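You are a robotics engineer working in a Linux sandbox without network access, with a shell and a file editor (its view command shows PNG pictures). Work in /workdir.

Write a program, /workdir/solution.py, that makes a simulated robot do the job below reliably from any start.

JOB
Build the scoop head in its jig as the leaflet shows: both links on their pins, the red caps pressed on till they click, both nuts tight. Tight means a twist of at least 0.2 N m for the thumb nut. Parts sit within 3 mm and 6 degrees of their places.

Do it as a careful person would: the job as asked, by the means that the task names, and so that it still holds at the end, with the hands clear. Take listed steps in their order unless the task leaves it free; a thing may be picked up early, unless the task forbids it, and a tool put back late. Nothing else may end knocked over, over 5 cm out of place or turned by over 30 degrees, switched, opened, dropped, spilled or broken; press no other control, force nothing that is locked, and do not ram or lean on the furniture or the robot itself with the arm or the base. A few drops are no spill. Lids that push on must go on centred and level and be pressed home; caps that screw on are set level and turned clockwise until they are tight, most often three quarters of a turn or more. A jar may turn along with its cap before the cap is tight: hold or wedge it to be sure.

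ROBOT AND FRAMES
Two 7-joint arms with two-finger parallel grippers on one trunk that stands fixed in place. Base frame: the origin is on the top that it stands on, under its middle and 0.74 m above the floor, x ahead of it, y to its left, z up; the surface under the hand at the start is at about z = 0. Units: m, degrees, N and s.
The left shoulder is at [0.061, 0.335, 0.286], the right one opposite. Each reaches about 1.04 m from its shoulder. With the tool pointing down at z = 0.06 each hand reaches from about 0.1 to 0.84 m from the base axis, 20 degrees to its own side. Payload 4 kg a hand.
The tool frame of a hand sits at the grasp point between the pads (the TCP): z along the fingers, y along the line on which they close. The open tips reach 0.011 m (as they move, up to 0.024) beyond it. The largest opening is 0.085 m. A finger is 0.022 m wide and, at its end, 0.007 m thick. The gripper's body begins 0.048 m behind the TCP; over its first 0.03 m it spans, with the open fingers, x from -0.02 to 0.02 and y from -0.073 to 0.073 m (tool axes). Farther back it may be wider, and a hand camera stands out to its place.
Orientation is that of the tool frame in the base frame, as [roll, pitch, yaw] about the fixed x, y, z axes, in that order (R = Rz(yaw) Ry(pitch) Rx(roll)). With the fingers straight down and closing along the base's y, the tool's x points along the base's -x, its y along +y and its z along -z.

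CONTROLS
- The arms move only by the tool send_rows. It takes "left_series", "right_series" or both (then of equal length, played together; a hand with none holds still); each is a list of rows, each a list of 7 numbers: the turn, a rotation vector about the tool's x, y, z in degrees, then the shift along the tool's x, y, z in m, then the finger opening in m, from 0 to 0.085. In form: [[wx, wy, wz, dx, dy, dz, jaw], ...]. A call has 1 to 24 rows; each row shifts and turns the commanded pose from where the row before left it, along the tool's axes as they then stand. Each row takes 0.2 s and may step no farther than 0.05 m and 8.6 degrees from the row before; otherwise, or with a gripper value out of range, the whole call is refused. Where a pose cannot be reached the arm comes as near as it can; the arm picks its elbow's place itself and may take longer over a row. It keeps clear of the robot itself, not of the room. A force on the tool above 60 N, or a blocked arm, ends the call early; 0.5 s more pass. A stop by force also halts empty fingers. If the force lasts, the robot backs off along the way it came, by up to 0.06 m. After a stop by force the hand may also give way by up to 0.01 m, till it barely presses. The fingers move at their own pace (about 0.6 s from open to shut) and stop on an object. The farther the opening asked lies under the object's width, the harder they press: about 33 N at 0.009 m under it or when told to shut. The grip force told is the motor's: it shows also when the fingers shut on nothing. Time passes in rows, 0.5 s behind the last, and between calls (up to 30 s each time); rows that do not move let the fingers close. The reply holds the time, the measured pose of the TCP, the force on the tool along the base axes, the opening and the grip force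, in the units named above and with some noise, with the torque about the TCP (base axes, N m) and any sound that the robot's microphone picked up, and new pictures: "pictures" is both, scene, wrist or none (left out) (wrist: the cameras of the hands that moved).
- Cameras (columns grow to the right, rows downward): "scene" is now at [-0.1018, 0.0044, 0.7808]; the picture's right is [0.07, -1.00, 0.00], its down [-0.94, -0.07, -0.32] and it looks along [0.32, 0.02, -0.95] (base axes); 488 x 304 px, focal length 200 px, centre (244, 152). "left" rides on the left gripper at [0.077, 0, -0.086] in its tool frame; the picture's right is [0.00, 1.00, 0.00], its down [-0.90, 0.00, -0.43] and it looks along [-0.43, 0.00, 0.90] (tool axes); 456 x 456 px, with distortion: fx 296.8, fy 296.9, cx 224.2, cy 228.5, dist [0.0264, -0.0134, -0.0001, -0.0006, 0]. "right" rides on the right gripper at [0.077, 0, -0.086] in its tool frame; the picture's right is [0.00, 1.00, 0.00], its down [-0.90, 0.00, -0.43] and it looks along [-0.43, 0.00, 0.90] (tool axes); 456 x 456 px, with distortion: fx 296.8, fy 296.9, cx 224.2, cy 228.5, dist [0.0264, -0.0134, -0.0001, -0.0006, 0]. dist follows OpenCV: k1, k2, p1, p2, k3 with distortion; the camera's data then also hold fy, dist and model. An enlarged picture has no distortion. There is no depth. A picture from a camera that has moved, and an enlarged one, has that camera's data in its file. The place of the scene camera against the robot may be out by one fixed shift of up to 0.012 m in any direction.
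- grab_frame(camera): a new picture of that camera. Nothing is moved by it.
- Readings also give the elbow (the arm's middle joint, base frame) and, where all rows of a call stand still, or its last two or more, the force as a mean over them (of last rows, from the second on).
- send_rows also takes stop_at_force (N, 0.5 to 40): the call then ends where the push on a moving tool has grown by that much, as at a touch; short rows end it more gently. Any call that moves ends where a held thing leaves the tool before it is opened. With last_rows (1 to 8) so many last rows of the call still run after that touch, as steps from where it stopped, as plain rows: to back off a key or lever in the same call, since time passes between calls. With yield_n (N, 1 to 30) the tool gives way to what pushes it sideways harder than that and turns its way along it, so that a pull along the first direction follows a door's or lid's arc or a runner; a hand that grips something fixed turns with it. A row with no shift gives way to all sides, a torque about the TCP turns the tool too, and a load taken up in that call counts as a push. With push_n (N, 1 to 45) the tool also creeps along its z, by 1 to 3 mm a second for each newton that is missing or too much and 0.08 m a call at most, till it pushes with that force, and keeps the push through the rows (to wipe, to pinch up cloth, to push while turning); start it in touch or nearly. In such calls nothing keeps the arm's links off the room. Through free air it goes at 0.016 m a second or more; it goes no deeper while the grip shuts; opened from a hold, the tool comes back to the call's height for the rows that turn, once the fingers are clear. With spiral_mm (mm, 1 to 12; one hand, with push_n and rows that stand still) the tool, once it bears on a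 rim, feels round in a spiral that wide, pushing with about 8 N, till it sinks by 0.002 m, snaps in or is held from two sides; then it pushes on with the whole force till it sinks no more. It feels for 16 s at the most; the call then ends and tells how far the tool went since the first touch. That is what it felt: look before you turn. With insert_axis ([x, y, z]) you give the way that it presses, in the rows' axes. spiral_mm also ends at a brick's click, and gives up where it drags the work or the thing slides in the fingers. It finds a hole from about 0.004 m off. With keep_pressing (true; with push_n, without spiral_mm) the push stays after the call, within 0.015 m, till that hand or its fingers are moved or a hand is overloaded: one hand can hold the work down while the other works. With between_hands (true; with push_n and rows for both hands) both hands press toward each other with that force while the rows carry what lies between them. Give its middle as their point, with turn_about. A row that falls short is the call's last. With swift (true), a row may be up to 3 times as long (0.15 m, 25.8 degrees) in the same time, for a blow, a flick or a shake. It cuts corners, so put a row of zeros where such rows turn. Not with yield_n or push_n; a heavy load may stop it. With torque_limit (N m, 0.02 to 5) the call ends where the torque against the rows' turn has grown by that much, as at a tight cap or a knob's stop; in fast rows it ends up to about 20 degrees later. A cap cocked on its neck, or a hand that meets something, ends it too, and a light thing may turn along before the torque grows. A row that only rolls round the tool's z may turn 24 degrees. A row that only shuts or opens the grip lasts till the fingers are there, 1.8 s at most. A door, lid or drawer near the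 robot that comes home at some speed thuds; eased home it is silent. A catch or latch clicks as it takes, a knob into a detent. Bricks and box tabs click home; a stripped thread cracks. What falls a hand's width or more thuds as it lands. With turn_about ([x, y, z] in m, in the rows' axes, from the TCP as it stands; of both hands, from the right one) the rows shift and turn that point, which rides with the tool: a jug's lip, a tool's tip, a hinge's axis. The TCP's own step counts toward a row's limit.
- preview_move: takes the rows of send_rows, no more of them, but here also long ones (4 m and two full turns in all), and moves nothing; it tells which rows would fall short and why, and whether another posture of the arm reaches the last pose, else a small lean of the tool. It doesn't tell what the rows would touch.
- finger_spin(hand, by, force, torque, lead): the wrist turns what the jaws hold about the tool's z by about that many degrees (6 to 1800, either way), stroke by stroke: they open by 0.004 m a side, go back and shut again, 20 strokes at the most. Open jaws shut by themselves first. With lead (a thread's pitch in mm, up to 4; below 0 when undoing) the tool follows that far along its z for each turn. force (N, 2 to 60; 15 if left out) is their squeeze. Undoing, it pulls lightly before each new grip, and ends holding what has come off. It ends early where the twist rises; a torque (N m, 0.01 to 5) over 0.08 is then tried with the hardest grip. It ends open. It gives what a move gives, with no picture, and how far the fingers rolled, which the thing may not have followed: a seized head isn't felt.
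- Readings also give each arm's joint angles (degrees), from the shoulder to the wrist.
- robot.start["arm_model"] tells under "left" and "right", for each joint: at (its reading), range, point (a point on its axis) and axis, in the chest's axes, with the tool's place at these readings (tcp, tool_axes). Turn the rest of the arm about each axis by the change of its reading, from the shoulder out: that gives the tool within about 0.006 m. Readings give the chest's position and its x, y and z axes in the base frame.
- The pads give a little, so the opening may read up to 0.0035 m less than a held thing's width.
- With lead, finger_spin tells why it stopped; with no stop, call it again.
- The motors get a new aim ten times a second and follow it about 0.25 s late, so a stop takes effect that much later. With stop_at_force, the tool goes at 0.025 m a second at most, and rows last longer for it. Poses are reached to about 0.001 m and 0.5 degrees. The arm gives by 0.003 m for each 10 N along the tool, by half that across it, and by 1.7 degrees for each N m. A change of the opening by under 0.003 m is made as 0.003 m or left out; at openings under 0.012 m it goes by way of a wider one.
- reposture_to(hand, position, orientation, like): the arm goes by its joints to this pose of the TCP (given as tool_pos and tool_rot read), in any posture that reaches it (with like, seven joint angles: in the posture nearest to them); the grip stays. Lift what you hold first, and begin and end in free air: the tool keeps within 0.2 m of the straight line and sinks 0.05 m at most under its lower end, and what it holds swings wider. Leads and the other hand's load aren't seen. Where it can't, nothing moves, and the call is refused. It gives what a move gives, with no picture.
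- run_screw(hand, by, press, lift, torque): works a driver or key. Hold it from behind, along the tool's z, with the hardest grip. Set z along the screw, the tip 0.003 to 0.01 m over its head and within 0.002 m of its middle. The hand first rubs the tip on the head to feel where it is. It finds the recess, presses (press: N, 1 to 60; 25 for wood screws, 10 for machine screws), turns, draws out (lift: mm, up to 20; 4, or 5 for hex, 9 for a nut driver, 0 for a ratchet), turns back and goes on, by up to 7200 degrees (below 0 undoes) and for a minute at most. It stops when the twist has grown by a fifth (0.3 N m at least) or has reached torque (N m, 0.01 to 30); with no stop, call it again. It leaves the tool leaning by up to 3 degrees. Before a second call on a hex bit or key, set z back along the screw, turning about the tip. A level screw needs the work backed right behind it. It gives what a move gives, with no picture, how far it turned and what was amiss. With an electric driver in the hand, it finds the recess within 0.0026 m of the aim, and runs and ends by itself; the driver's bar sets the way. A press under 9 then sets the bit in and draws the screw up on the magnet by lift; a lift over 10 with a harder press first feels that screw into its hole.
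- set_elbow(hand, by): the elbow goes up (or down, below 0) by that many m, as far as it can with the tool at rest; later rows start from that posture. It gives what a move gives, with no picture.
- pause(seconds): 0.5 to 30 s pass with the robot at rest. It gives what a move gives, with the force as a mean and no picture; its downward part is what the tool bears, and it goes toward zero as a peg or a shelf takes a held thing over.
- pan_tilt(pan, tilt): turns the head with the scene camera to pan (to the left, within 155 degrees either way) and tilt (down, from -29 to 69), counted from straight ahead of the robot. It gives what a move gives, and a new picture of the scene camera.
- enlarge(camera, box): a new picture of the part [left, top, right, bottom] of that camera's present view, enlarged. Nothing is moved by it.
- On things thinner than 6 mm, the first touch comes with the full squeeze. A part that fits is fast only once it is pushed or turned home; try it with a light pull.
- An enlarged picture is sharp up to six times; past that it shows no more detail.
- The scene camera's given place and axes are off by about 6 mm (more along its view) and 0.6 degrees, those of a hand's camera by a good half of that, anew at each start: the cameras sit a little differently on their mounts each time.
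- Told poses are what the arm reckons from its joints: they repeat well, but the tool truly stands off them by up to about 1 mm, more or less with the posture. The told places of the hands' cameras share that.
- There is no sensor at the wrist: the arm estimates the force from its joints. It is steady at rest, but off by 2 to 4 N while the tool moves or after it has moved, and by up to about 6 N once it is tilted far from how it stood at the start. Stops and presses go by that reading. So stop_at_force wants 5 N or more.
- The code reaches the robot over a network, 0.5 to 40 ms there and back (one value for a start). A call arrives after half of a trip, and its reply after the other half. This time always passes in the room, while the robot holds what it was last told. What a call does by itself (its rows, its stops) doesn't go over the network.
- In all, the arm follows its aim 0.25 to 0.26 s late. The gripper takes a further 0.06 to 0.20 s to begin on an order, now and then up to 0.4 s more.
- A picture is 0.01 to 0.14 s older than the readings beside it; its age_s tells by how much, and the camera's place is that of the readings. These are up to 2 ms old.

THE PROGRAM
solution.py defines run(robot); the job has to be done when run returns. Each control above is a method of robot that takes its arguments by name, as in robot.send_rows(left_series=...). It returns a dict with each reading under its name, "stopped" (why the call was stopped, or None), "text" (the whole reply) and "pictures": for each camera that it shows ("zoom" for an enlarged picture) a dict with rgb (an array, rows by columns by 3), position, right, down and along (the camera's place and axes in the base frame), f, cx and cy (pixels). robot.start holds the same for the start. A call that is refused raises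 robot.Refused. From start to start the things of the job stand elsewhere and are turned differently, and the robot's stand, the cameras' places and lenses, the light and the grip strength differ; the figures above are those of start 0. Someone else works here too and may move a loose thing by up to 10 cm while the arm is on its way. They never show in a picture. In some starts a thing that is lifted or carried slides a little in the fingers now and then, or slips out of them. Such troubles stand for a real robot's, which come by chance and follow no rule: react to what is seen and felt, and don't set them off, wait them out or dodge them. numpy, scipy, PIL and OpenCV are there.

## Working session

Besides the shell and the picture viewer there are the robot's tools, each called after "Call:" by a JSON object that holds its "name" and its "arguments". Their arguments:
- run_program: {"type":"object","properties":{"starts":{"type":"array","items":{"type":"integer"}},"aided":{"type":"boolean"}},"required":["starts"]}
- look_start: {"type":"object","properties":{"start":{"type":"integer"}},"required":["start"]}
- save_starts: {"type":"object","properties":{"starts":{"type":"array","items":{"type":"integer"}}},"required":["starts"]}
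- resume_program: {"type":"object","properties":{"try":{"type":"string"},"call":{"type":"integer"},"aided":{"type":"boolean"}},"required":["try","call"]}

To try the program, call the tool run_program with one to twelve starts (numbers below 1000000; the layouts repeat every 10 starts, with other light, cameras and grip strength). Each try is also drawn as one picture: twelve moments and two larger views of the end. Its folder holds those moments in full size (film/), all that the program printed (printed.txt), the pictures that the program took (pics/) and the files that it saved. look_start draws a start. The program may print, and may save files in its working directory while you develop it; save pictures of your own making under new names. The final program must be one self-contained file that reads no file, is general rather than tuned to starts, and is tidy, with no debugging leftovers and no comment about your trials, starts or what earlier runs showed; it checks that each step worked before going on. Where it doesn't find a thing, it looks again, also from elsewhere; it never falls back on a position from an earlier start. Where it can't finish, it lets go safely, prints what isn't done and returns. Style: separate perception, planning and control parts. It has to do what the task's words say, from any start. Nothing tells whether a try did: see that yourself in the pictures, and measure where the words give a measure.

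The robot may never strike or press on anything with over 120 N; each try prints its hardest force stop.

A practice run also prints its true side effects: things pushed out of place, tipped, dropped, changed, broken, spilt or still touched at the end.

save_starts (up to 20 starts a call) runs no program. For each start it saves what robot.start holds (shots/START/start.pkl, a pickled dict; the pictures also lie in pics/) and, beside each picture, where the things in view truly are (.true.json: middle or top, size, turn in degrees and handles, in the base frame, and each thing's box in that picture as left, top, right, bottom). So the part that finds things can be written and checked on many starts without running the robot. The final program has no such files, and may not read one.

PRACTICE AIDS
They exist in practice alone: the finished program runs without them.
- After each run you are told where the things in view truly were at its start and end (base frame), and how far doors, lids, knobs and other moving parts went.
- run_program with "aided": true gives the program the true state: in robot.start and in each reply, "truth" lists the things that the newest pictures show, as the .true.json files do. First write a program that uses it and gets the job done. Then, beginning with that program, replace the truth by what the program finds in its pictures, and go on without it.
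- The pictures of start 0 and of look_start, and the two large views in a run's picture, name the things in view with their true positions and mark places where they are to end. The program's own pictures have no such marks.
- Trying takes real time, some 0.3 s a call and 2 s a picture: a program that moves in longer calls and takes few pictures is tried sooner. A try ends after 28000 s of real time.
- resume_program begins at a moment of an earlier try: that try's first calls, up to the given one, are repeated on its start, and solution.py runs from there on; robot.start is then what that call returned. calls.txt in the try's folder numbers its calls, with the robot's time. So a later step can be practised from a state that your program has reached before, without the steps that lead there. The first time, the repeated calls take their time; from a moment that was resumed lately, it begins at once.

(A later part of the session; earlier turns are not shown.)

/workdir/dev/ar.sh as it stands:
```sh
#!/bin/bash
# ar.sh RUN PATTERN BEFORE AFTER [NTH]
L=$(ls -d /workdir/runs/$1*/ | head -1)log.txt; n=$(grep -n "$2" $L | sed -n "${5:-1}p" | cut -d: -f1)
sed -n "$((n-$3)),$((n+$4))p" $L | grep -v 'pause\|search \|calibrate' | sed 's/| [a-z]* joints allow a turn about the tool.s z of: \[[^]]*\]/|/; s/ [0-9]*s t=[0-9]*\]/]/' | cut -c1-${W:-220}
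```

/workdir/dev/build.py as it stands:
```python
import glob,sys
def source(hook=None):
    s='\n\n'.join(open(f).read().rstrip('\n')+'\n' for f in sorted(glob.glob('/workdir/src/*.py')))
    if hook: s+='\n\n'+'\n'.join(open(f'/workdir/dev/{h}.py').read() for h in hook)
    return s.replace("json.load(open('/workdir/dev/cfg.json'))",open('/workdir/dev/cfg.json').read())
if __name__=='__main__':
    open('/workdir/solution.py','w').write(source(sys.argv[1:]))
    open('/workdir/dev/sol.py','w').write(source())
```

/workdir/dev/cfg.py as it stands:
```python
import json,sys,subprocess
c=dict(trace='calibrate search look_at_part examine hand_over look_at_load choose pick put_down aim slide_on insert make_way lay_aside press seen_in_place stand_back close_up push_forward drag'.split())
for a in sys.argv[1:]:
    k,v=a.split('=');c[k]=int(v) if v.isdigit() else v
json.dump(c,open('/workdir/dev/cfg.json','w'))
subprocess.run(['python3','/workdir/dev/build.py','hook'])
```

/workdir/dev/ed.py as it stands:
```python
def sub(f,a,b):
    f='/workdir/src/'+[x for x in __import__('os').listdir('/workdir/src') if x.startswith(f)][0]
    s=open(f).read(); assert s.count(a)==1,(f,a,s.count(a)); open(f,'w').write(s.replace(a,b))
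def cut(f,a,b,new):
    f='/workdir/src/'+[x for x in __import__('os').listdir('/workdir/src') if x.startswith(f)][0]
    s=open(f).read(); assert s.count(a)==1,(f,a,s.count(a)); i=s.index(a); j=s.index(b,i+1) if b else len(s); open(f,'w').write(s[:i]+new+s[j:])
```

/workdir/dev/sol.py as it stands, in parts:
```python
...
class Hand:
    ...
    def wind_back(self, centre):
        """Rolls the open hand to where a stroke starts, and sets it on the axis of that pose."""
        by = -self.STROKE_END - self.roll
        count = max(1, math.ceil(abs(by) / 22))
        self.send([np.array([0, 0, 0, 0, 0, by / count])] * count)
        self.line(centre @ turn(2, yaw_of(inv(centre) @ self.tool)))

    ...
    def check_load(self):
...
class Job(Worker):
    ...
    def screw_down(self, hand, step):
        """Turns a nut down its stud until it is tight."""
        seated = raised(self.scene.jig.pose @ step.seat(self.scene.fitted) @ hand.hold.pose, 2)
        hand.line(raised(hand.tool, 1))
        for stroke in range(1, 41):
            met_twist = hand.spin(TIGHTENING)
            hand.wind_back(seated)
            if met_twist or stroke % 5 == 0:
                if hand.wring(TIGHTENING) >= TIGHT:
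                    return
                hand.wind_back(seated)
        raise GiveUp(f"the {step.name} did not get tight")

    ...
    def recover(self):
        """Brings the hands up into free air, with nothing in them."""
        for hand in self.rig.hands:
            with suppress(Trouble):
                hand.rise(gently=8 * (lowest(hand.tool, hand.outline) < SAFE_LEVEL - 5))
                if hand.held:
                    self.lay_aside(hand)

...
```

Call:
{"name": "run_program", "arguments": {"starts": [123,124,122,125]}}

```text
start 123: the program ran to its end; ended at 769 s after 500 calls; force stops 0; side effects: sh nut0 is still touched; picture: runs/054_start123/film.png
truly, at the start (base frame, m): scoop jaw middle [0.269, -0.201, 0.029], turned 71.0 degrees; link middle [0.07, -0.224, 0.019], turned 4.0 degrees; scoop jaw middle [0.571, -0.206, 0.029], turned 73.0 degrees; bush middle [0.913, -0.175, 0.01], turned 119.0 degrees; link middle [0.8, -0.159, 0.019], turned 3.0 degrees; slider middle [0.053, 0.182, 0.009], turned -109.0 degrees; cover plate middle [0.554, 0.072, 0.004], turned -82.0 degrees; thumb nut middle [0.147, -0.186, 0.013], turned -91.0 degrees; pin cap middle [0.749, 0.018, 0.007], turned -41.0 degrees; thumb nut middle [0.662, 0.052, 0.009], turned 161.0 degrees; scoop leaflet middle [0.436, 0.238, 0.133], turned -1.0 degrees; parts board middle [0.797, -0.102, 0.009], turned 3.0 degrees
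truly, at the end (base frame, m): scoop jaw middle [0.269, -0.201, 0.029], turned 71.0 degrees; link middle [0.07, -0.224, 0.019], turned 4.0 degrees; scoop jaw middle [0.571, -0.206, 0.029], turned 73.0 degrees; bush middle [0.3, -0.073, 0.062], turned 118.0 degrees; slider middle [0.053, 0.182, 0.009], turned -109.0 degrees; cover plate middle [0.359, -0.072, 0.075], turned 90.0 degrees; thumb nut middle [0.3, -0.073, 0.092], turned 151.0 degrees; pin cap middle [0.749, 0.018, 0.007], turned -41.0 degrees; thumb nut middle [0.35, -0.073, 0.088], turned 137.0 degrees; parts board middle [0.066, -0.167, 0.009], turned 4.0 degrees; scoop leaflet middle [0.436, 0.238, 0.133], turned -1.0 degrees; safety goggles middle [0.865, 0.292, 0.037], turned -15.0 degrees
back nut: the nut is not where it seemed to be
back nut: the nut is not where it seemed to be
back nut: no way was found to take the nut
halt
calls 501 real 1234 sim 769.1

start 124: the program ran to its end; ended at 898 s after 500 calls; force stops 0; side effects: none; picture: runs/054_start124/film.png
truly, at the start (base frame, m): scoop jaw middle [0.112, 0.07, 0.029], turned -9.0 degrees; bush middle [0.36, 0.099, 0.01], turned -44.0 degrees; link middle [0.186, 0.291, 0.019], turned -85.0 degrees; scoop jaw middle [0.246, -0.319, 0.029], turned 84.0 degrees; slider middle [0.201, 0.168, 0.009], turned -100.0 degrees; cover plate middle [0.351, -0.182, 0.004], turned 10.0 degrees; pin cap middle [0.305, 0.088, 0.007], turned -5.0 degrees; thumb nut middle [0.312, 0.267, 0.017], turned 102.0 degrees; scoop leaflet middle [0.526, 0.019, 0.133], turned -82.0 degrees; parts board middle [0.243, 0.297, 0.009], turned -85.0 degrees; insulating tape middle [0.622, 0.345, 0.01], turned -90.0 degrees
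truly, at the end (base frame, m): scoop jaw middle [0.112, 0.07, 0.029], turned -9.0 degrees; bush middle [0.227, -0.05, 0.061], turned -74.0 degrees; link middle [0.186, 0.291, 0.019], turned -85.0 degrees; scoop jaw middle [0.246, -0.319, 0.029], turned 84.0 degrees; link middle [0.171, -0.515, 0.019], turned -89.0 degrees; slider middle [0.201, 0.168, 0.009], turned -100.0 degrees; cover plate middle [0.227, -0.06, 0.075], turned 0.0 degrees; pin cap middle [0.305, 0.088, 0.007], turned -5.0 degrees; thumb nut middle [0.227, 0.0, 0.09], turned -87.0 degrees; thumb nut middle [0.227, -0.05, 0.088], turned -153.0 degrees; scoop leaflet middle [0.526, 0.019, 0.133], turned -82.0 degrees; parts board middle [0.243, 0.297, 0.009], turned -85.0 degrees; safety goggles middle [0.592, -0.565, 0.037], turned -105.0 degrees; parts board middle [0.228, -0.515, 0.009], turned -89.0 degrees
back nut: the nut is not where it seemed to be
halt
calls 501 real 1380 sim 897.6

start 122: the program ran to its end; ended at 806 s after 486 calls; force stops 0; side effects: none; picture: runs/054_start122/film.png
truly, at the start (base frame, m): scoop jaw middle [0.369, 0.064, 0.029], turned -102.0 degrees; bush middle [0.281, 0.421, 0.01], turned 164.0 degrees; link middle [0.45, 0.474, 0.019], turned -113.0 degrees; scoop jaw middle [0.278, -0.036, 0.029], turned -78.0 degrees; slider middle [0.201, 0.324, 0.009], turned -14.0 degrees; cover plate middle [0.11, -0.079, 0.004], turned -166.0 degrees; pin cap middle [0.483, 0.167, 0.007], turned -125.0 degrees; thumb nut middle [0.466, 0.231, 0.009], turned -167.0 degrees; thumb nut middle [0.269, -0.209, 0.009], turned 109.0 degrees; scoop leaflet middle [0.514, -0.047, 0.133], turned -131.0 degrees; parts board middle [0.502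, 0.452, 0.009], turned -113.0 degrees
truly, at the end (base frame, m): scoop jaw middle [0.369, 0.064, 0.029], turned -102.0 degrees; bush middle [0.302, 0.193, 0.061], turned 103.0 degrees; link middle [0.45, 0.474, 0.019], turned -113.0 degrees; scoop jaw middle [0.278, -0.036, 0.029], turned -78.0 degrees; link middle [-0.176, -0.054, 0.019], turned -138.0 degrees; slider middle [0.201, 0.324, 0.009], turned -14.0 degrees; cover plate middle [0.26, 0.151, 0.075], turned -46.0 degrees; pin cap middle [0.483, 0.167, 0.007], turned -125.0 degrees; thumb nut middle [0.267, 0.158, 0.088], turned 15.0 degrees; pin cap middle [-0.123, -0.002, 0.007], turned -48.0 degrees; thumb nut middle [0.302, 0.193, 0.088], turned 98.0 degrees; scoop leaflet middle [0.514, -0.047, 0.133], turned -131.0 degrees; parts board middle [-0.138, -0.096, 0.009], turned -138.0 degrees; parts board middle [0.502, 0.452, 0.009], turned -113.0 degrees
calls 486 real 1344 sim 806.4

start 125: the program ran to its end; ended at 871 s after 500 calls; force stops 0; side effects: none; picture: runs/054_start125/film.png
truly, at the start (base frame, m): scoop jaw middle [0.126, 0.122, 0.029], turned -114.0 degrees; link middle [0.309, 0.21, 0.019], turned -110.0 degrees; scoop jaw middle [0.067, -0.501, 0.029], turned -55.0 degrees; slider middle [0.324, 0.009, 0.009], turned -36.0 degrees; cover plate middle [0.257, -0.409, 0.004], turned -107.0 degrees; thumb nut middle [0.391, 0.142, 0.017], turned 73.0 degrees; pin cap middle [0.35, -0.335, 0.007], turned -122.0 degrees; thumb nut middle [0.28, -0.615, 0.017], turned -169.0 degrees; scoop leaflet middle [0.528, -0.14, 0.133], turned -98.0 degrees; safety goggles middle [0.592, -0.665, 0.037], turned -105.0 degrees; parts board middle [0.272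, -0.617, 0.009], turned -84.0 degrees; parts board middle [0.362, 0.19, 0.009], turned -110.0 degrees
truly, at the end (base frame, m): scoop jaw middle [0.126, 0.122, 0.029], turned -114.0 degrees; link middle [0.309, 0.21, 0.019], turned -110.0 degrees; scoop jaw middle [0.067, -0.501, 0.029], turned -55.0 degrees; bush middle [0.227, -0.1, 0.062], turned 41.0 degrees; slider middle [0.324, 0.009, 0.009], turned -36.0 degrees; cover plate middle [0.228, -0.159, 0.075], turned 0.0 degrees; thumb nut middle [0.227, -0.15, 0.088], turned 2.0 degrees; pin cap middle [0.35, -0.335, 0.007], turned -122.0 degrees; thumb nut middle [0.227, -0.1, 0.094], turned -75.0 degrees; parts board middle [0.362, 0.19, 0.009], turned -110.0 degrees; scoop leaflet middle [0.528, -0.14, 0.133], turned -98.0 degrees; insulating tape middle [0.622, 0.245, 0.01], turned -90.0 degrees; roller middle [0.338, 0.685, 0.021], turned -90.0 degrees; roller middle [0.384, 0.685, 0.021], turned -90.0 degrees; roller cradle middle [0.315, 0.685, 0.012], turned -90.0 degrees
front bush: the bush slipped out
halt
calls 501 real 1391 sim 871.0
```

```bash
cd /workdir; n=$(grep -n "finger_spin" runs/054_start123/log.txt | head -1 | cut -d: -f1); sed -n "$((n-2)),$((n+62))p" runs/054_start123/log.txt | sed 's/[a-z]* joints allow a turn about the tool.s z of//; s/, .force.: 15, .torque.: 0.4, .lead.: 1.0//' | cut -c1-235
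```

```text
[181 350s t=236]   . send_rows l 7 {'stop_at_force': 8} [350.5 -73.1 114.9] [179.9   0.2  -0.3] w 25.9 F [ 0.1 -0.5  2.1] E 49 q [ 44  38 -15  92  12  52 -64] | : [280.0, -170.0] stopped in row 7 (left hand): the force on the tool chan
[182 352s t=237]   . send_rows l 1  [350.5 -73.1 114.9] [-180.     0.2   -0.3] w 25.9 F [ 0.7  1.4 -0.1] E 49 q [ 44  38 -15  92  12  52 -64] | : [280.0, -170.0]
[183 367s t=245]   . finger_spin l  {'by': 138.5} [349.9 -73.7 115.3] [ 179.8   -0.1 -138.9] w 38.9 F [-1.6 -0.4  1.4] E 136 q [ 29  45 -43  91  34  58  57] | fingers rolled: 138.0 strokes: 2
[184 370s t=248]   . send_rows l 6  [349.6 -73.9 115.6] [179.9   0.3  -7. ] w 38.9 F [-0.8  0.   1.2] E 175 q [ 87  48  58  93 -44  65 -10] | : [270.0, -180.0]
[185 371s t=248]   . send_rows l 1  [349.9 -72.6 110.3] [-179.7   -0.1   -7.2] w 38.9 F [-0.9 -0.3  2.1] E 176 q [ 87  48  58  94 -44  64 -10] | : [270.0, -180.0]
[186 383s t=256]   . finger_spin l  {'by': 85.3} [349.8 -72.8 110.3] [-179.9    0.1  -92.3] w 39.2 F [-0.5  0.3  1.9] E 33 q [ 63  38  14  93 -10  51  47] | fingers rolled: 85.0 strokes: 2
[187 385s t=258]   . send_rows l 6  [349.7 -72.7 110.7] [180.    0.   29.9] w 39.2 F [-0.6 -0.1  1.7] E 220 q [ 91  54  69  94 -53  70 -41] | : [310.0, -140.0]
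[188 386s t=259]   . send_rows l 1  [349.5 -72.4 110.2] [-179.9    0.1   29.6] w 39.2 F [-0.7  0.   1.6] E 220 q [ 91  54  68  94 -53  70 -41] | : [310.0, -140.0]
[189 396s t=267]   . finger_spin l  {'by': 115.6} [349.8 -72.4 110. ] [-179.9    0.3  -86. ] w 39.2 F [-0.2  0.9 -0.1] E 32 q [ 63  38  13  93 -10  51  40] | fingers rolled: 116.0 strokes: 2
[190 399s t=269]   . send_rows l 6  [349.7 -72.4 109.8] [-179.9    0.    29.5] w 39.2 F [-0.9  2.1  1.1] E 190 q [ 89  50  61  94 -47  66 -44] | : [310.0, -140.0]
[191 400s t=270]   . send_rows l 1  [350.6 -72.8 111.1] [-180.     0.    29.3] w 39.2 F [-0.8  1.4  1.4] E 189 q [ 88  50  61  94 -47  66 -44] | : [310.0, -140.0]
[192 411s t=278]   . finger_spin l  {'by': 119.4} [349.6 -72.8 110.2] [179.9  -0.1 -90.2] w 40.3 F [-0.1 -0.8  0.7] E 15 q [59 37  7 93 -6 50 41] | fingers rolled: 119.0 strokes: 2
[193 414s t=280]   . send_rows l 6  [350.  -73.7 110.3] [180.    0.   26.4] w 40.3 F [-0.8  0.   2. ] E 194 q [ 89  50  62  94 -48  66 -41] | : [300.0, -150.0]
[194 415s t=280]   . send_rows l 1  [349.3 -72.5 111.2] [180.    0.   26.3] w 40.3 F [-0.3 -0.3  1.1] E 193 q [ 89  50  62  94 -48  66 -41] | : [300.0, -150.0]
[195 425s t=288]   . finger_spin l  {'by': 115.8} [350.2 -72.8 111. ] [179.9   0.  -89.6] w 39.2 F [-0.2 -0.2  1. ] E 20 q [60 37  9 93 -8 51 42] | fingers rolled: 116.0 strokes: 2
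[196 427s t=290]   . send_rows l 6  [350.1 -73.3 110.5] [179.8   0.   27.6] w 39.2 F [-0.5  0.4  1.7] E 186 q [ 88  49  60  94 -47  65 -43] | : [310.0, -150.0]
[197 427s t=291]   . send_rows l 1  [350.1 -72.7 110.3] [179.9   0.1  27.3] w 39.2 F [-0.7  0.2  1.8] E 187 q [ 88  49  60  94 -47  65 -43] | : [310.0, -150.0]
[214 446s t=304]   WRING 0.0 [(-0.02, 39.2, 0), (-0.04, 39.2, 0), (-0.16, 39.2, 0), (-0.06, 26.5, 21), (-0.14, 26.5, 20), (-0.07, 26.5, 21), (-0.13, 26.5, 21), (-0.03, 26.5, 22), (0.0, 26.5, 21), (-0.11, 26.5, 21), (-0.1, 26.5, 21), (-
[215 450s t=307]   . send_rows l 5  [350.4 -72.1 111. ] [-179.8   -0.1   44.8] w 39.6 F [-1.5  0.   1.4] E 271 q [ 94  61  80  94 -61  80 -50] | : [320.0, -130.0]
[216 450s t=308]   . send_rows l 1  [349.  -72.7 111. ] [-179.8   -0.1   44.8] w 39.6 F [-0.6  1.   1.7] E 271 q [ 94  61  80  94 -61  80 -50] | : [320.0, -130.0]
[217 461s t=316]   . finger_spin l  {'by': 125.3} [349.9 -72.7 110.8] [-179.9    0.1  -80.3] w 39.2 F [-0.4  1.2  0.5] E 52 q [ 67  38  20  93 -16  52  39] | fingers rolled: 125.0 strokes: 2
[218 463s t=318]   . send_rows l 6  [349.7 -73.2 110.5] [180.    0.1  34.1] w 39.2 F [-1.5 -0.7  1.1] E 234 q [ 92  56  72  94 -55  73 -43] | : [310.0, -140.0]
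[219 464s t=319]   . send_rows l 1  [349.8 -72.9 110.3] [-179.8    0.3   34.1] w 39.2 F [-0.8  0.4  1. ] E 234 q [ 92  56  72  94 -55  73 -43] | : [310.0, -140.0]
[220 476s t=327]   . finger_spin l  {'by': 118.3} [350.2 -72.8 110.3] [179.7   0.3 -84.3] w 39.2 F [-0.4 -0.3  1.4] E 37 q [ 64  38  15  92 -12  52  40] | fingers rolled: 118.0 strokes: 2
[221 480s t=329]   . send_rows l 6  [349.8 -72.5 110.6] [-179.7    0.3   31.4] w 38.9 F [-0.4  0.7  0.9] E 204 q [ 90  52  65  94 -50  68 -44] | : [310.0, -140.0]
[222 480s t=330]   . send_rows l 1  [349.7 -73.5 110.7] [179.9  -0.1  31.3] w 39.2 F [-0.5  0.5  1.6] E 204 q [ 90  52  65  94 -50  68 -44] | : [310.0, -140.0]
[223 491s t=338]   . finger_spin l  {'by': 119.4} [349.9 -73.4 110.2] [179.8   0.  -88.2] w 39.2 F [-0.4 -0.1  0.5] E 24 q [61 37 11 93 -8 51 41] | fingers rolled: 119.0 strokes: 2
[224 494s t=340]   . send_rows l 6  [350.3 -74.  109.8] [179.9  -0.1  28.2] w 39.2 F [-0.1 -0.1  2.9] E 197 q [ 89  51  63  94 -49  67 -42] | : [310.0, -150.0]
[225 495s t=341]   . send_rows l 1  [349.2 -72.1 111.3] [-179.8    0.4   28.2] w 39.2 F [-0.6 -0.9  1.5] E 196 q [ 89  50  63  94 -48  67 -42] | : [310.0, -150.0]
[226 510s t=349]   . finger_spin l  {'by': 117.2} [350.1 -72.3 110.5] [179.9   0.3 -89.2] w 40.3 F [-0.3 -0.3  2.3] E 18 q [59 37  8 92 -6 51 40] | fingers rolled: 117.0 strokes: 2
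[227 513s t=351]   . send_rows l 6  [349.6 -73.2 110.4] [-179.9    0.2   26.3] w 40.3 F [-0.7 -0.1  1.1] E 191 q [ 89  50  62  94 -48  66 -41] | : [300.0, -150.0]
[228 514s t=352]   . send_rows l 1  [349.6 -72.4 111.2] [-179.9    0.2   26.3] w 40.3 F [-1.1  0.1  1.1] E 191 q [ 89  50  62  94 -48  66 -41] | : [300.0, -150.0]
[229 527s t=360]   . finger_spin l  {'by': 115.9} [350.2 -73.  110.9] [-179.9    0.2  -89.5] w 40.3 F [-0.9  0.4  1.4] E 17 q [59 37  8 93 -6 51 40] | fingers rolled: 116.0 strokes: 2
[230 530s t=362]   . send_rows l 6  [350.7 -73.1 110.8] [-179.9    0.1   26. ] w 40.3 F [0.5 1.3 1.7] E 203 q [ 90  52  65  94 -50  68 -39] | : [300.0, -150.0]
[231 531s t=363]   . send_rows l 1  [348.9 -72.6 111. ] [-180.     0.    25.9] w 40.3 F [-0.1  0.4  1.1] E 203 q [ 90  51  65  94 -50  68 -39] | : [300.0, -150.0]
[248 554s t=376]   WRING 0.0 [(-0.05, 40.3, 0), (-0.04, 40.3, 0), (-0.06, 40.3, 0), (-0.09, 26.5, 20), (0.05, 26.5, 21), (-0.05, 26.5, 20), (-0.1, 26.5, 21), (-0.02, 26.5, 20), (-0.07, 26.5, 20), (-0.06, 26.5, 21), (-0.11, 26.5, 21), (
[249 556s t=378]   . send_rows l 6  [348.7 -73.1 111. ] [179.8  -0.3  49.1] w 39.2 F [-1.3  0.7  1.4] E 252 q [ 94  58  76  94 -58  76 -57] | : [330.0, -130.0]
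[250 557s t=379]   . send_rows l 1  [349.8 -72.  110.6] [-179.7    0.    49. ] w 39.2 F [-0.5 -0.4  1.7] E 250 q [ 93  58  76  94 -58  76 -56] | : [330.0, -130.0]
[251 569s t=387]   . finger_spin l  {'by': 131.5} [350.3 -73.8 110.1] [179.4   0.1 -82.4] w 40.3 F [-1.2  1.   1.6] E 37 q [ 63  38  15  92 -12  52  39] | fingers rolled: 132.0 strokes: 2
[252 571s t=389]   . send_rows l 6  [350.  -73.5 110.8] [-180.     0.5   31.7] w 40.3 F [-0.6 -0.5  1.1] E 199 q [ 89  51  64  94 -49  68 -45] | : [310.0, -140.0]
[253 572s t=390]   . send_rows l 1  [350.3 -72.7 110.8] [-179.6    0.1   31.5] w 40.3 F [-0.8  0.2  1.6] E 199 q [ 89  51  64  94 -49  68 -45] | : [310.0, -140.0]
[254 587s t=398]   . finger_spin l  {'by': 120.4} [349.9 -73.8 110.7] [179.9   0.3 -89.1] w 40.3 F [-0.3 -0.2  1. ] E 20 q [60 38  9 92 -7 51 41] | fingers rolled: 120.0 strokes: 2
[255 589s t=400]   . send_rows l 6  [349.9 -74.2 110.6] [-179.9   -0.2   27.3] w 40.3 F [-0.9  0.3  0.8] E 205 q [ 90  52  65  94 -50  68 -40] | : [300.0, -150.0]
[256 591s t=401]   . send_rows l 1  [350.4 -72.6 110.9] [-179.9   -0.1   27.1] w 40.3 F [-1.1 -0.4  0.9] E 205 q [ 90  52  65  94 -50  68 -40] | : [310.0, -150.0]
[257 609s t=409]   . finger_spin l  {'by': 115.2} [349.8 -74.4 110.6] [180.    0.2 -88. ] w 39.2 F [-1.1  0.4  0.3] E 24 q [61 38 11 92 -8 51 41] | fingers rolled: 115.0 strokes: 2
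[258 612s t=411]   . send_rows l 6  [349.4 -74.6 111.1] [-179.9    0.2   27.8] w 39.2 F [0.6 0.7 0.4] E 186 q [ 88  50  60  94 -47  66 -44] | : [310.0, -150.0]
[259 613s t=412]   . send_rows l 1  [350.1 -72.1 110.5] [-179.8    0.2   27.5] w 39.2 F [-0.1 -1.   1. ] E 185 q [ 88  49  60  94 -46  66 -43] | : [310.0, -150.0]
[260 632s t=420]   . finger_spin l  {'by': 117.9} [350.3 -73.6 109.8] [180.    0.2 -90.4] w 38.9 F [-0.2  0.4  1.2] E 12 q [58 37  7 92 -5 51 41] | fingers rolled: 118.0 strokes: 2
[261 636s t=422]   . send_rows l 6  [349.8 -73.6 110.1] [-179.9   -0.2   25.5] w 38.9 F [ 0.3 -0.3  1.5] E 193 q [ 89  50  62  94 -48  66 -40] | : [300.0, -150.0]
[262 636s t=423]   . send_rows l 1  [350.4 -72.3 111.1] [179.8   0.2  25.3] w 38.9 F [-0.4 -0.6  0.4] E 192 q [ 89  50  62  94 -48  66 -40] | : [300.0, -150.0]
[263 658s t=431]   . finger_spin l  {'by': 114.7} [350.1 -73.3 109.7] [179.6   0.  -89.3] w 39.2 F [0.1 0.3 1.7] E 18 q [59 38  8 92 -7 51 41] | fingers rolled: 115.0 strokes: 2
[264 660s t=433]   . send_rows l 6  [350.4 -73.3 109.8] [-179.9    0.2   26.8] w 39.2 F [-1.1  0.1  1.6] E 193 q [ 89  50  62  94 -48  66 -41] | : [300.0, -150.0]
[265 661s t=434]   . send_rows l 1  [349.6 -73.2 111. ] [-179.8    0.2   26.5] w 39.2 F [-0.5  1.   1.4] E 192 q [ 89  50  62  94 -48  66 -41] | : [300.0, -150.0]
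[282 688s t=447]   WRING 0.0 [(-0.12, 39.2, 0), (-0.12, 39.2, 0), (-0.04, 39.2, 0), (-0.08, 25.9, 21), (-0.06, 25.9, 21), (-0.16, 25.9, 21), (-0.15, 25.9, 21), (-0.08, 25.9, 21), (-0.13, 25.9, 20), (-0.14, 25.9, 21), (-0.05, 25.9, 21),
[283 690s t=449]   . send_rows l 6  [349.4 -72.9 111.9] [180.    0.   47.5] w 40.0 F [-0.4  0.6  1.6] E 267 q [ 94  60  79  94 -61  79 -53] | : [330.0, -130.0]
[284 691s t=450]   . send_rows l 1  [349.6 -72.6 109.9] [-179.9    0.    47.3] w 40.0 F [-0.2  0.6  2.7] E 266 q [ 94  60  79  94 -61  78 -53] | : [330.0, -130.0]
[285 705s t=458]   . finger_spin l  {'by': 128.0} [349.9 -73.  109.4] [179.9   0.  -80.9] w 39.2 F [0.4 1.  0.9] E 46 q [ 66  38  18  93 -14  51  39] | fingers rolled: 128.0 strokes: 2
[286 708s t=460]   . send_rows l 6  [349.9 -73.3 109.7] [179.8   0.2  33.6] w 39.2 F [-0.5 -0.3  1.6] E 227 q [ 92  55  70  94 -54  72 -43] | : [310.0, -140.0]
[287 709s t=460]   . send_rows l 1  [350.6 -72.8 110.3] [-179.5    0.2   33.5] w 39.2 F [-0.6  1.   1.9] E 227 q [ 91  55  70  93 -54  72 -44] | : [310.0, -140.0]
[288 727s t=468]   . finger_spin l  {'by': 118.8} [350.4 -73.3 110.2] [179.9   0.1 -85.3] w 40.0 F [-0.6  0.7  1.4] E 33 q [ 63  38  14  92 -11  51  40] | fingers rolled: 119.0 strokes: 2
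[289 730s t=471]   . send_rows l 6  [349.8 -73.6 110.4] [-179.7    0.3   30.1] w 40.0 F [-0.3  1.1  0.8] E 193 q [ 89  50  62  94 -48  67 -45] | : [310.0, -140.0]
[290 731s t=471]   . send_rows l 1  [349.7 -72.8 110.5] [-180.    -0.1   29.9] w 40.0 F [0.  0.8 0.7] E 192 q [ 89  50  62  94 -48  66 -45] | : [310.0, -140.0]
[291 749s t=481]   . finger_spin l  {'by': 119.6} [350.8 -74.7 110.2] [-179.8    0.3  -89.5] w 39.2 F [-0.6  1.1  1.3] E 4 q [55 38  1 92  0 51 35] | fingers rolled: 120.0 strokes: 2
[292 751s t=483]   . send_rows l 6  [350.4 -74.6 110. ] [-179.9    0.    21.1] w 39.2 F [-1.   0.7  1. ] E 179 q [ 88  49  59  94 -45  64 -38] | : [300.0, -150.0]
[293 752s t=483]   . send_rows l 1  [349.8 -72.9 111.6] [-179.9    0.    20.8] w 39.2 F [-0.9 -0.2  1. ] E 179 q [ 88  48  59  94 -45  64 -38] | : [300.0, -150.0]
```

```bash
cd /workdir; for r in 122 123 124 125; do L=runs/054_start$r/log.txt; echo "$r spins $(grep -c finger_spin $L) set_elbow $(grep -c set_elbow $L) repost $(grep -c reposture_to $L) leant $(grep -c 'leant on' $L) maxE $(grep -o ' E [0-9]*' $L | cut -c4- | sort -n | tail -5 | tr '\n' ' ') spinE $(grep finger_spin $L | grep -o ' E [0-9]*' | cut -c4- | sort -n | tail -1)"; grep -o 'WRING [0-9.]*' $L | tr '\n' ' '; echo; done; grep -h -B1 -A1 set_elbow runs/054_start12[35]/log.txt | sed 's/[a-z]* joints allow a turn about the tool.s z of//' | cut -c1-200 | head -48
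```

```text
122 spins 39 set_elbow 8 repost 1 leant 0 maxE 300 321 322 421 422  spinE 156
WRING 0.0 WRING 0.0 WRING 0.0 WRING 0.38 WRING 0.0 WRING 0.0 WRING 0.0 WRING 0.39 
123 spins 25 set_elbow 10 repost 1 leant 0 maxE 313 338 342 356 357  spinE 136
WRING 0.0 WRING 0.0 WRING 0.0 WRING 0.31 
124 spins 33 set_elbow 10 repost 2 leant 0 maxE 231 234 235 235 235  spinE 133
WRING 0.0 WRING 0.0 WRING 0.0 WRING 0.36 WRING 0.0 WRING 0.0 
125 spins 26 set_elbow 9 repost 5 leant 0 maxE 196 197 199 270 273  spinE 105
WRING 0.0 WRING 0.0 WRING 0.0 WRING 0.17 WRING 0.41 
[26 28s t=18]   . send_rows r 13  [ 485.8 -124.8  148.3] [-179.8  -34.9  149.7] w 85.1 F [-0.3 -1.7  1.1] E 114 q [ -6  55 -37  70   2  84 125] | : [340.0, -90.0]
[27 30s t=19]   . set_elbow r  {'by': 0.3} [ 485.7 -124.7  148.9] [-179.8  -34.9  149.7] w 85.1 F [ 0.6 -1.9  1.4] E 38 q [  6  50 -11  71 -15  86 139] | right hand out of reach, approached as far as 
[28 31s t=20]   . pause r  {'seconds': 0.5} [ 485.8 -124.7  148.8] [-179.8  -34.9  149.6] w 85.1 F [ 0.6 -1.8  1.4] E 38 q [  6  50 -11  70 -15  86 139] | 
--
[31 37s t=25]   . send_rows r 7  [   9.5 -153.3  149.5] [-179.6  -34.7 -154.8] w 85.1 F [ 1.8 -1.   1. ] E 88 q [ 37  23 -37 134 -15  52 142] | : [360.0, -170.0]
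[32 39s t=26]   . set_elbow r  {'by': 0.3} [   9.5 -153.7  149.1] [-179.7  -34.9 -155. ] w 85.1 F [ 2.  -1.4  0.7] E 63 q [ 44  22 -28 134 -19  53 148] | right hand out of reach, approached as far as 
[33 41s t=29]   . send_rows r 13  [114.  -51.6 148.5] [-162.7    3.6  102.8] w 85.1 F [ 0.3 -1.8  1.6] E 6 q [ 66  20   0 120 -14  55  46] | : [260.0, -230.0]
--
[76 124s t=86]   . send_rows r 11  [ 584.9 -135.   129. ] [-179.8  -35.1  -60. ] w 12.1 F [-0.2  0.5 -0.6] E 113 q [ 59  51  39  81   7  56 -96] | : [0.0, -310.0]
[77 127s t=88]   . set_elbow r  {'by': 0.3} [ 584.8 -135.   128.2] [-179.8  -35.1  -60. ] w 12.1 F [ 0.1  1.  -0.9] E 21 q [  44   47    9   81   32   62 -115] | right hand out of reach, approached as
[78 129s t=89]   . pause r  {'seconds': 0.5} [ 584.8 -135.   128.1] [-179.8  -35.1  -60. ] w 12.1 F [ 0.   1.1 -1. ] E 22 q [  44   47    9   81   32   62 -115] | 
--
[130 225s t=148]   . send_rows r 14  [455.7   0.6 134.8] [-179.9   -0.1   94. ] w 46.1 F [ 0.7  0.2 -0.8] E 142 q [ 14  46 -46  86  35  63  27] | : [240.0, -170.0]
[131 228s t=150]   . set_elbow r  {'by': 0.3} [455.5   0.8 134.4] [-179.8   -0.1   93.9] w 46.1 F [ 0.  -0.3 -1.1] E 41 q [ 32  38 -13  86   9  56  47] | right hand out of reach, approached as far as 
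[132 233s t=153]   . send_rows r 14  [359.7 -74.  136.1] [ 179.9    0.3 -179.8] w 46.1 F [ 0.2 -0.8 -1.2] E 101 q [ 14  30 -38 110  24  48 116] | : [220.0, -100.0]
[133 236s t=155]   . set_elbow r  {'by': 0.3} [358.6 -73.8 135.9] [ 179.9    0.2 -179.9] w 46.1 F [-0.6  0.3 -0.7] E 23 q [ 35  24  -8 111   5  44 135] | right hand out of reach, approached as far as 
[134 238s t=156]   . pause r  {'seconds': 0.5} [358.7 -73.8 135.8] [ 179.9    0.2 -179.9] w 46.1 F [-0.6  0.2 -0.5] E 23 q [ 35  25  -8 111   5  44 135] | 
--
[150 269s t=178]   . send_rows l 13  [285.6 -10.8 148.4] [179.8 -34.8 -29.9] w 85.1 F [-1.8  0.4  0.9] E 122 q [118  25  58 138  16  -1 -54] | : [300.0, -220.0]
[151 274s t=183]   . set_elbow l  {'by': 0.3} [286.3 -13.  149. ] [179.3 -35.3 -29.7] w 85.1 F [-1.4  1.7  0.4] E 69 q [104  20  38 138 -76 -10  38] | left hand out of reach, approached as far as the 
[152 275s t=184]   . pause r  {'seconds': 0.5} [ 509.2 -494.9  330.8] [179.7  -0.1  70. ] w 52.4 F [0.4 0.  0.9] E 39 q [ -5  24  24  74 -10  84  99] | 
--
[318 830s t=524] seen_in_place left front nut
[319 832s t=526]   . set_elbow l  {'by': 0.3} [349.9 -72.8 134.1] [-179.7    0.1  -60.2] w 40.0 F [-0.4  0.4  1.3] E 33 q [ 63  36  14  91 -10  54  14] | left hand out of reach, approached as far as t
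[320 833s t=526]   . send_rows l 2  [332.8 -42.8 165. ] [-179.7    0.   -60.2] w 40.0 F [1.1 0.5 1. ] E 30 q [64 29 15 96 -8 56 14] | : [220.0, -240.0]
--
[410 1021s t=633]   . send_rows r 13  [ 503.7 -138.6  147.6] [-179.7  -35.1  149.7] w 85.1 F [ 0.3 -1.1  1.7] E 150 q [-11  61 -51  65  14  88 119] | : [340.0, -80.0]
[411 1024s t=635]   . set_elbow r  {'by': 0.3} [ 503.2 -137.6  148.5] [-179.5  -34.9  149.5] w 85.1 F [ 0.2 -1.8  1.5] E 28 q [  6  52  -8  66 -16  89 141] | right hand out of reach, approached as far
[412 1025s t=636]   . pause r  {'seconds': 0.5} [ 503.2 -137.7  148.3] [-179.5  -34.9  149.5] w 85.1 F [ 0.3 -1.9  1.2] E 28 q [  6  52  -8  66 -16  89 141] | 
--
[441 1095s t=674]   . send_rows r 9  [ 288.  -188.7  141.6] [161.2   4.9 -49. ] w 26.5 F [ 0.  -0.5  0. ] E 84 q [ 58  26  38 117 -16  62 -59] | : [180.0, -340.0]
[442 1097s t=675]   . set_elbow r  {'by': 0.3} [ 287.  -188.7  140.6] [161.1   4.9 -49. ] w 26.5 F [ 0.8 -0.6  0.2] E 62 q [ 52  25  30 117 -12  61 -64] | right hand out of reach, approached as far as
[443 1100s t=677]   . send_rows r 8  [ 408.7 -172.9  144. ] [179.8 -15.9 -90. ] w 26.5 F [-0.3 -0.4 -0.5] E 116 q [  65   33   45  107  -10   56 -108] | : [130.0, -360.0]
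[444 1103s t=679]   . set_elbow r  {'by': 0.3} [ 409.1 -173.   144. ] [179.8 -15.9 -90. ] w 26.5 F [ 0.3 -0.2 -0.6] E 55 q [  52   29   24  106    3   55 -121] | right hand out of reach, approached as
[445 1104s t=680]   . pause r  {'seconds': 0.5} [ 408.9 -172.9  143.9] [179.8 -15.9 -90. ] w 26.5 F [ 0.3 -0.3 -0.7] E 55 q [  52   29   24  106    3   55 -121] | 
--
[16 11s t=0] calibrate right
[17 14s t=5]   . set_elbow r  {'by': 0.3} [ 425.3 -465.3  350.8] [-180.     0.1  179.9] w 85.2 F [-1.2 -1.8  0.2] E 65 q [  22   14   55   88  -11   84 -147] | right hand out of reach, approached as f
[18 16s t=6]   . send_rows r 3  [ 317.7 -425.7  350.5] [-179.9    0.4  179.9] w 85.2 F [-0.1 -1.1  2.2] E 60 q [  34  -10   46  105    7   82 -169] | : [10.0, -360.0]
--
[21 23s t=14]   . send_rows r 5  [222.2 -53.  351.2] [180. -35. -90.] w 85.2 F [-2.  -0.4  0.1] E 77 q [  50   28  -34   76   20  115 -173] | : [10.0, -350.0]
[22 24s t=15]   . set_elbow r  {'by': 0.3} [221.9 -53.4 351.1] [-179.9  -35.   -90. ] w 85.2 F [-2.1 -2.1  0.5] E 54 q [  56   26  -24   77   18  113 -168] | right hand out of reach, approached as far
[23 26s t=17]   . reposture_to r   [221.5 -53.2 350.5] [-179.9  -35.1  -90. ] w 85.2 F [-2.2 -1.4  1.4] E 7 q [  70   25    0   77   12  111 -160] | 
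--
[81 127s t=83]   . send_rows l 9  [226.9 -68.4 150.4] [-179.9  -34.7  -89.9] w 85.2 F [-0.5  0.4  2.6] E 127 q [ 15  28 -50 133 -50  -3  85] | : [220.0, -290.0]
[82 131s t=86]   . set_elbow l  {'by': 0.3} [227.  -68.7 150.5] [-179.9  -34.7  -90. ] w 85.2 F [-0.9 -0.3  2.2] E 118 q [ 16  27 -47 133 -17  -2  52] | left hand out of reach, approached as far as th
[83 137s t=91]   . reposture_to l   [227.9 -68.  150.7] [179.9 -34.7 -89.9] w 85.2 F [0.3 0.2 1.3] E 7 q [ 52  19  -1 134 -94  20 126] | 
--
```

```bash
cd /workdir/dev; cat > _e.py <<'EOF'
from ed import *
sub('60','math.ceil(abs(by) / 22))','math.ceil(abs(by) / 12))')
sub('70','stroke % 5 == 0','stroke % 6 == 0')
EOF
python3 _e.py; cd ..; W=330 dev/ar.sh 052*122 "fell short" 5 4 1; echo; W=260 dev/ar.sh 052*129 "shifted in the fingers" 12 16 1;  echo; W=260 dev/ar.sh 052*125 "slipped out" 4 3 1; grep -h "stopped in row" runs/05[24]*/log.txt | grep -o "stopped in row [0-9]* ([a-z ]*): .\{50\}" | cut -d: -f2 | sort | uniq -c
```

```text
[481] choose  (21.7,-35.8,70.0 yaw 0.0 lean 0.0) left
[481]   choose -> left cap at (29.0,106.7,6.7 yaw 0.2 lean 91.5) grasp (6.0,106.5,22.7 yaw 0.5 lean 118.0) open 26.0 merit -24 direct False onward False rest 0 goal (198.6,247.5,4.6 yaw 0.0 lean 0.0) 4.6s
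[481] pick left  
[482]   . send_rows l 6  [ 18.9 114.5 134.1] [-178.4  -59.    -0.7] w 25.5 F [-2.7 -1.5  2.4] | left hand out of reach, approached as far as the arm can: row 6 (row 6: joint 1, 2 at its end (1 is at the shoulder); short by 0.001 m and 3.0 degrees) left joints allow a turn about the tool's z of: [210.0, -140.0]
[483]   . reposture_to l   [-37.7 107.1 138.7] [179.9 -19.9   0.2] w 25.5 F [-0.3 -1.3  0.6] | 
[483]   !! Trouble the left arm fell short on its way
[483] === STEP right cap
[483] choose  (21.7,-35.8,70.0 yaw 0.0 lean 0.0)

[494]     fit_loose cover [494, 490] (270.3,-170.9,-0.2 yaw -172.8 lean 0.0) d [ 0.02  0.19  0.04 -0.    0.01  0.09] sup 0.93
[495]   . send_rows r 1  [ 335.5 -163.1   36.8] [-179.8    0.1    7.1] w 57.9 F [ 1.1 -0.2 -1.7] |
[496]   . send_rows r 3 {'stop_at_force': 8} [ 336.5 -162.7   23. ] [-179.8    0.1    7.1] w 57.9 F [-0.6  0.3  0.4] |
[497]   . send_rows r 1  [ 335.8 -162.9   23.5] [-179.9    0.     7.1] w 46.1 F [-0.5  0.5 -2.3] |
[498]   . send_rows r 2  [ 335.7 -162.4   31.2] [-179.8    0.     7.1] w 46.1 F [-0.9  0.9 -1.3] |
[498] insert right cover 
[498] aim right cover 
[498] make_way left 
[499]   . send_rows l 9  [397.9 284.  250.1] [179.9  -0.1 -21.2] w 19.8 F [0.1 0.4 0.6] |
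[500]   . send_rows l 8  [367.6 585.9 341.1] [-180.    -0.2   39.7] w 19.8 F [-0.4  0.   0.8] |
[500]   make_way -> True 7.3s
[501]   . send_rows r 6  [ 335.2 -161.8   63.9] [-179.8   -0.1    7.1] w 22.4 F [ 0.7  2.2 -1.2] | stopped in row 4 (right hand): the held thing left the tool; the commanded pose is now the measured one
[501]   !! Trouble the cover shifted in the fingers
[502]   . send_rows r 3  [ 335.6 -161.9   72.7] [-179.7   -0.2    7.1] w 0.0 F [-1.4  0.4 -1.1] |
[503]   . send_rows r 4  [ 335.7 -162.2  135.7] [-179.7   -0.2    7.1] w 0.0 F [-0.5  0.9 -3.3] |
[503] lay_aside right
[503] put_down right (508.7,-185.2,0.0 yaw 30.0 lean 0.0)
[504]   . send_rows r 13  [ 396.9 -184.3   67.6] [-179.8    0.1  -74.6] w 0.0 F [-1.2 -1.7  0.3] |
[504]   !! Trouble the cover slipped out
[504] === STEP cover
[520]   update 0.3 s board 250,525,0; board 233,-298,-2; cover 334,-162,-1; nut 308,-345,8; nut 225,350,0
[520]   suspects 520 1.6 s ['[ 329. -159.   13.] 15', '[594. 523.  44.] 32']
[520] examine right 
[521]   . send_rows r 4  [ 397.1 -184.4  134.3] [-179.7    0.2  -74.4] w 0.0 F [ 0.2  1.8 -1.6] |
[522]   . send_rows r 2  [ 338.4 -140.2  140.3] [179.9   0.  -74.5] w 0.0 F [ 0.7  0.3 -0.2] |

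[671] make_way left 
[672]   . send_rows l 14  [348.9 330.7 259.4] [-180.    -0.2  -89.9] w 39.3 F [ 0.  -0.8  1.3] |
[672]   make_way -> True 5.2s
[673]   . send_rows r 5  [ 279.3 -615.    75.3] [-180.     0.3    0. ] w 0.0 F [ 0.4 -2.9 -0.1] | stopped in row 4 (right hand): the held thing left the tool; the commanded pose is now the measured one
[673]   !! Trouble the nut slipped out
[674]   . send_rows r 2  [ 279.3 -615.1   83.4] [-180.     0.3    0. ] w 0.0 F [-1.1 -0.1  0.3] |
[675]   . send_rows r 3  [ 279.5 -614.8  136.1] [-180.     0.2    0. ] w 0.0 F [ 0.3 -3.2 -1. ] |
[675] === STEP back nut
    153  the force on the tool changed by as much as was as
      3  the held thing left the tool; the commanded pose i
```

```bash
cd /workdir; n=$(grep -n "=== STEP right cap" runs/052_start122/log.txt | head -1 | cut -d: -f1); sed -n "$n,$((n+70))p" runs/052_start122/log.txt | grep -v "pause\|search \|calibrate" | sed 's/| [a-z]* joints allow a turn about the tool.s z of: \[[^]]*\]/|/; s/ [0-9]*s t=[0-9]*\]/]/' | cut -c1-250
```

```text
[398] === STEP right cap
[398] choose  (21.7,-35.8,70.0 yaw 0.0 lean 0.0)
[398]   choose -> right cap at (-123.5,-2.3,-1.4 yaw -0.0 lean 0.1) grasp (-130.3,-9.0,26.6 yaw 45.1 lean 135.0) open 26.0 merit -16 direct False onward False rest 0 goal (71.4,148.5,0.0 yaw -150.0 lean 0.0) 4.9s
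[398] look_at_part right 
[398] make_way left 
[399]   . send_rows l 9  [452.3 287.  239.6] [180.    0.  -92.5] w 19.7 F [-0.5 -1.5  1.3] |
[400]   . send_rows l 9  [428.3 638.5 330. ] [179.9  -0.1 -49.8] w 19.7 F [-0.1 -0.4  1.1] |
[400]   make_way -> True 7.3s
[401]   . send_rows r 13  [ -65.6 -145.3  396.5] [157.  -14.   76.1] w 17.7 F [-0.3 -1.1  2. ] |
[402]   . send_rows r 7  [ -98.2 -187.   326.2] [152.7  -5.3  24.3] w 17.7 F [ 3.2 -2.1  3.2] |
[403]   . send_rows r 8  [-197.7  -73.4  136.3] [179.4 -44.9  45.3] w 17.7 F [ 1.  -2.3  1.5] |
[405]   update 0.1 s nut 267,-209,-0; nut 35,-192,1; nut -26,277,7; board -151,281,-0; board 501,451,-1; nut 465,232,1; board -139,-95,-2; cap -124,-2,-1; cover 101,-76,1
[406]     fit_loose cap [406] (-124.5,-2.8,0.1 yaw -0.0 lean 0.0) d [-0.54 -0.59  1.01 -0.04 -0.06 -0.  ] sup 0.54
[406] examine right 
[407]   . send_rows r 1  [-198.5  -72.4  137. ] [179.7 -44.8  45.3] w 17.7 F [ 1.2 -3.7  1.9] |
[409]   update 0.1 s nut 267,-209,-0; nut 35,-192,1; nut -26,277,7; board -151,281,-0; board 501,451,-1; nut 465,232,1; cover 101,-76,1; board -139,-96,-2; cap -124,-3,-1
[410]     fit_fallen cap [410] (-129.0,-6.7,6.3 yaw 142.4 lean 89.6) d [  -5.09   -4.55   -0.45 -102.48  -41.23 -104.63] sup 0.93
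[411]   . send_rows r 8  [-206.6   22.7  141.4] [140.2   0.   59.8] w 17.7 F [-0.4 -1.7  3.3] |
[413]   update 0.1 s nut 267,-209,-0; nut 35,-192,1; nut -26,277,7; board -151,281,-0; board 501,451,-1; nut 465,232,1; cover 101,-76,1; board -138,-96,-2; cap -126,-2,-0
[414]     fit_fallen cap [414, 410] (-129.1,-6.7,6.0 yaw -60.0 lean 91.4) d [ -5.71  -5.05  -0.33 -37.85  84.45  27.04] sup 0.95
[415]   . send_rows r 8  [-198.     5.8  140. ] [150.6  28.  116.4] w 17.7 F [-1.3 -2.4  3. ] |
[416]   . send_rows r 7  [-190.8   -5.6  137.2] [-179.7   40.  -179.6] w 17.7 F [-0.1  0.4  2.9] |
[418]   update 0.1 s nut 267,-209,-0; nut -26,277,7; board -151,281,-0; nut 465,232,1; cover 101,-76,1; board -142,-93,-1; board 475,445,1; nut 244,-202,0; cap -125,-1,-1
[419]     fit_fallen cap [419, 414, 410] (-129.0,-6.9,5.9 yaw -58.7 lean 91.2) d [ -5.59  -5.23   0.1  -37.82  84.29  27.1 ] sup 0.9
[419] choose  (21.7,-35.8,70.0 yaw 0.0 lean 0.0) right
[419]   choose -> right cap at (-129.0,-6.9,5.9 yaw -58.7 lean 91.2) grasp (-130.8,-8.6,26.5 yaw 41.6 lean 135.0) open 26.0 merit -78 direct False onward False rest 90 goal (29.0,106.0,7.0 yaw 180.0 lean 90.0) 2.9s
[419] pick right  
[420]   . send_rows r 10  [-173.2   -9.8  137.8] [139.5  -3.8 108.6] w 26.5 F [-0.2 -2.4  1.6] |
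[421]   . send_rows r 9  [-160.    -8.1  135.7] [179.9 -45.3  41.6] w 26.5 F [-3.6 -2.3  1.7] |
[422]   . reposture_to r   [-160.    -8.   136.4] [179.7 -45.3  41.8] w 26.5 F [-1.1 -2.6  3.1] | 
[423]   . send_rows r 5  [-160.8   -8.3   47.9] [-180.   -45.1   41.5] w 26.5 F [-0.3 -1.2  3.9] |
[424]   . send_rows r 2  [-130.9   -8.4   47.3] [-180.   -44.9   41.5] w 26.5 F [-2.8 -2.6  1.7] |
[426]     fit_loose cap [426] (-129.0,-6.5,6.1 yaw -50.6 lean 90.2) d [-0.2   0.37  0.26  0.21 -0.97 -0.  ] sup 1.0
[426]     fit_loose cap [426, 410, 414, 419] (-129.0,-6.6,6.0 yaw -47.3 lean 89.9) d [ 0.04 -0.17 -0.08 -0.12 -0.38  0.  ] sup 0.86
[427]   . send_rows r 1  [-131.    -8.5   47. ] [-179.8  -46.5   41.9] w 26.5 F [-2.4 -2.6  3.7] |
[428]   . send_rows r 1  [-131.    -8.7   47.4] [-179.8  -46.5   41.3] w 26.5 F [-2.3 -1.3  3. ] |
[429]   . send_rows r 5 {'stop_at_force': 8} [-131.1   -8.8   26.4] [-179.9  -46.5   41.4] w 26.5 F [-1.1 -3.3  3.8] |
[430]   . send_rows r 1  [-131.3   -8.8   26.7] [-179.8  -46.5   41.4] w 13.6 F [-1.5 -3.   3.7] |
[431]   . send_rows r 3  [-130.5   -8.5   34.8] [-179.8  -46.5   41.3] w 13.6 F [-0.9  0.   1.4] |
[432]   . send_rows r 4  [-155.3   34.7   34.2] [-179.9  -46.5   41.4] w 13.6 F [-2.5 -5.   2.8] |
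[432] put_down right (29.0,106.0,7.0 yaw 180.0 lean 90.0)
[432] make_way left 
[433]   . send_rows l 1  [427.9 639.2 329.6] [180.    0.  -49.9] w 19.7 F [-0.1 -0.9  0.4] |
[433]   make_way -> True 5.1s
[434]   . send_rows r 6  [-155.7   35.    67.5] [-179.8  -46.5   41.4] w 13.6 F [-0.4 -2.2  1.2] |
[435]   . send_rows r 14  [-166.3  -20.6   70. ] [152.2   5.3 120.1] w 13.6 F [-0.8 -1.3 -0.1] |
[436]   . send_rows r 4  [-166.8  -20.9  141. ] [152.2   5.2 120. ] w 13.6 F [-0.8 -1.5  2. ] |
[437]   . reposture_to r   [-166.3  -20.5  141. ] [152.2   5.5 120. ] w 13.6 F [ 2.  -1.1  2.5] | 
[438]   . send_rows r 4  [-166.3  -20.6   69.9] [152.4   5.  120.5] w 13.6 F [ 0.7 -2.6  5.3] |
[439]   . send_rows r 14  [-204.5  -78.6   68.7] [-166.2   10.3 -156.9] w 13.6 F [2.  0.2 3.4] |
[440]   . send_rows r 4  [-204.4  -78.2  140.9] [-166.3   10.3 -157.1] w 13.6 F [ 0.2 -0.7 -0.1] |
[441]   . reposture_to r   [-204.3  -78.7  140.6] [-166.4   10.3 -156.9] w 13.6 F [-0.8 -2.1  1.9] | 
[442]   . send_rows r 4  [-203.5  -78.8   68.2] [-166.1   10.2 -156.8] w 13.6 F [-0.2 -1.2  3.1] |
[443]   . send_rows r 14  [-258.5 -122.7  113.2] [173.3 -24.  -76.3] w 13.6 F [-0.3  1.6  1.5] |
[444]   . send_rows r 2  [-258.8 -122.6  143.3] [173.3 -23.9 -76.3] w 13.6 F [ 1.1 -0.4  1. ] |
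[445]   . reposture_to r   [-258.  -122.9  143.3] [173.3 -24.  -76.3] w 13.6 F [ 0.5 -1.3  1.4] | 
[446]   . send_rows r 2  [-259.2 -122.5  112.7] [173.2 -24.  -76.3] w 13.6 F [ 0.1 -1.3  3.4] |
[447]   . send_rows r 7  [-195.7 -223.4  203. ] [-179.9    0.2 -107.6] w 13.6 F [-1.1 -1.5  1.2] |
[448]   . send_rows r 10  [  36.8 -123.   401.3] [179.9  -0.4 -90.3] w 13.6 F [-0.6 -1.2  1.8] |
[449]   . reposture_to r   [  36.9 -122.9  401.2] [179.9  -0.2 -90.2] w 13.6 F [ 0.8 -2.4  1.4] | 
[450]   . send_rows r 11  [  5.2 -80.5 288.2] [ 174.1  -23.4 -155. ] w 13.6 F [-1.9 -0.5  0.5] |
[451]   . send_rows r 10  [ 30.3  -5.7 297.2] [-155.5  -40.6  135.8] w 13.6 F [-2.1 -2.  -0.7] |
[452]   . send_rows r 6  [ 31.7 105.2 139.1] [180.  -46.3 179.9] w 13.6 F [ 0.2 -0.4  0.2] |
```

```bash
cd /workdir/dev; cat > _e.py <<'EOF'
from ed import *
sub('70','''SAFE_LEVEL - 5))
                if hand.held:''','''SAFE_LEVEL - 5))
                hand.check_load()
                if hand.held:''')
EOF
python3 _e.py; cd ..; python3 dev/build.py; (cd dev; timeout 200 python3 dry.py 0 0 0 | tail -2); python3 dev/cfg.py cap=2200
```

```text
>> The scoop head is built.
0 0 0 OK  sim 378 cpu 7 staged 0.0 narrow 0 ho 0   
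```

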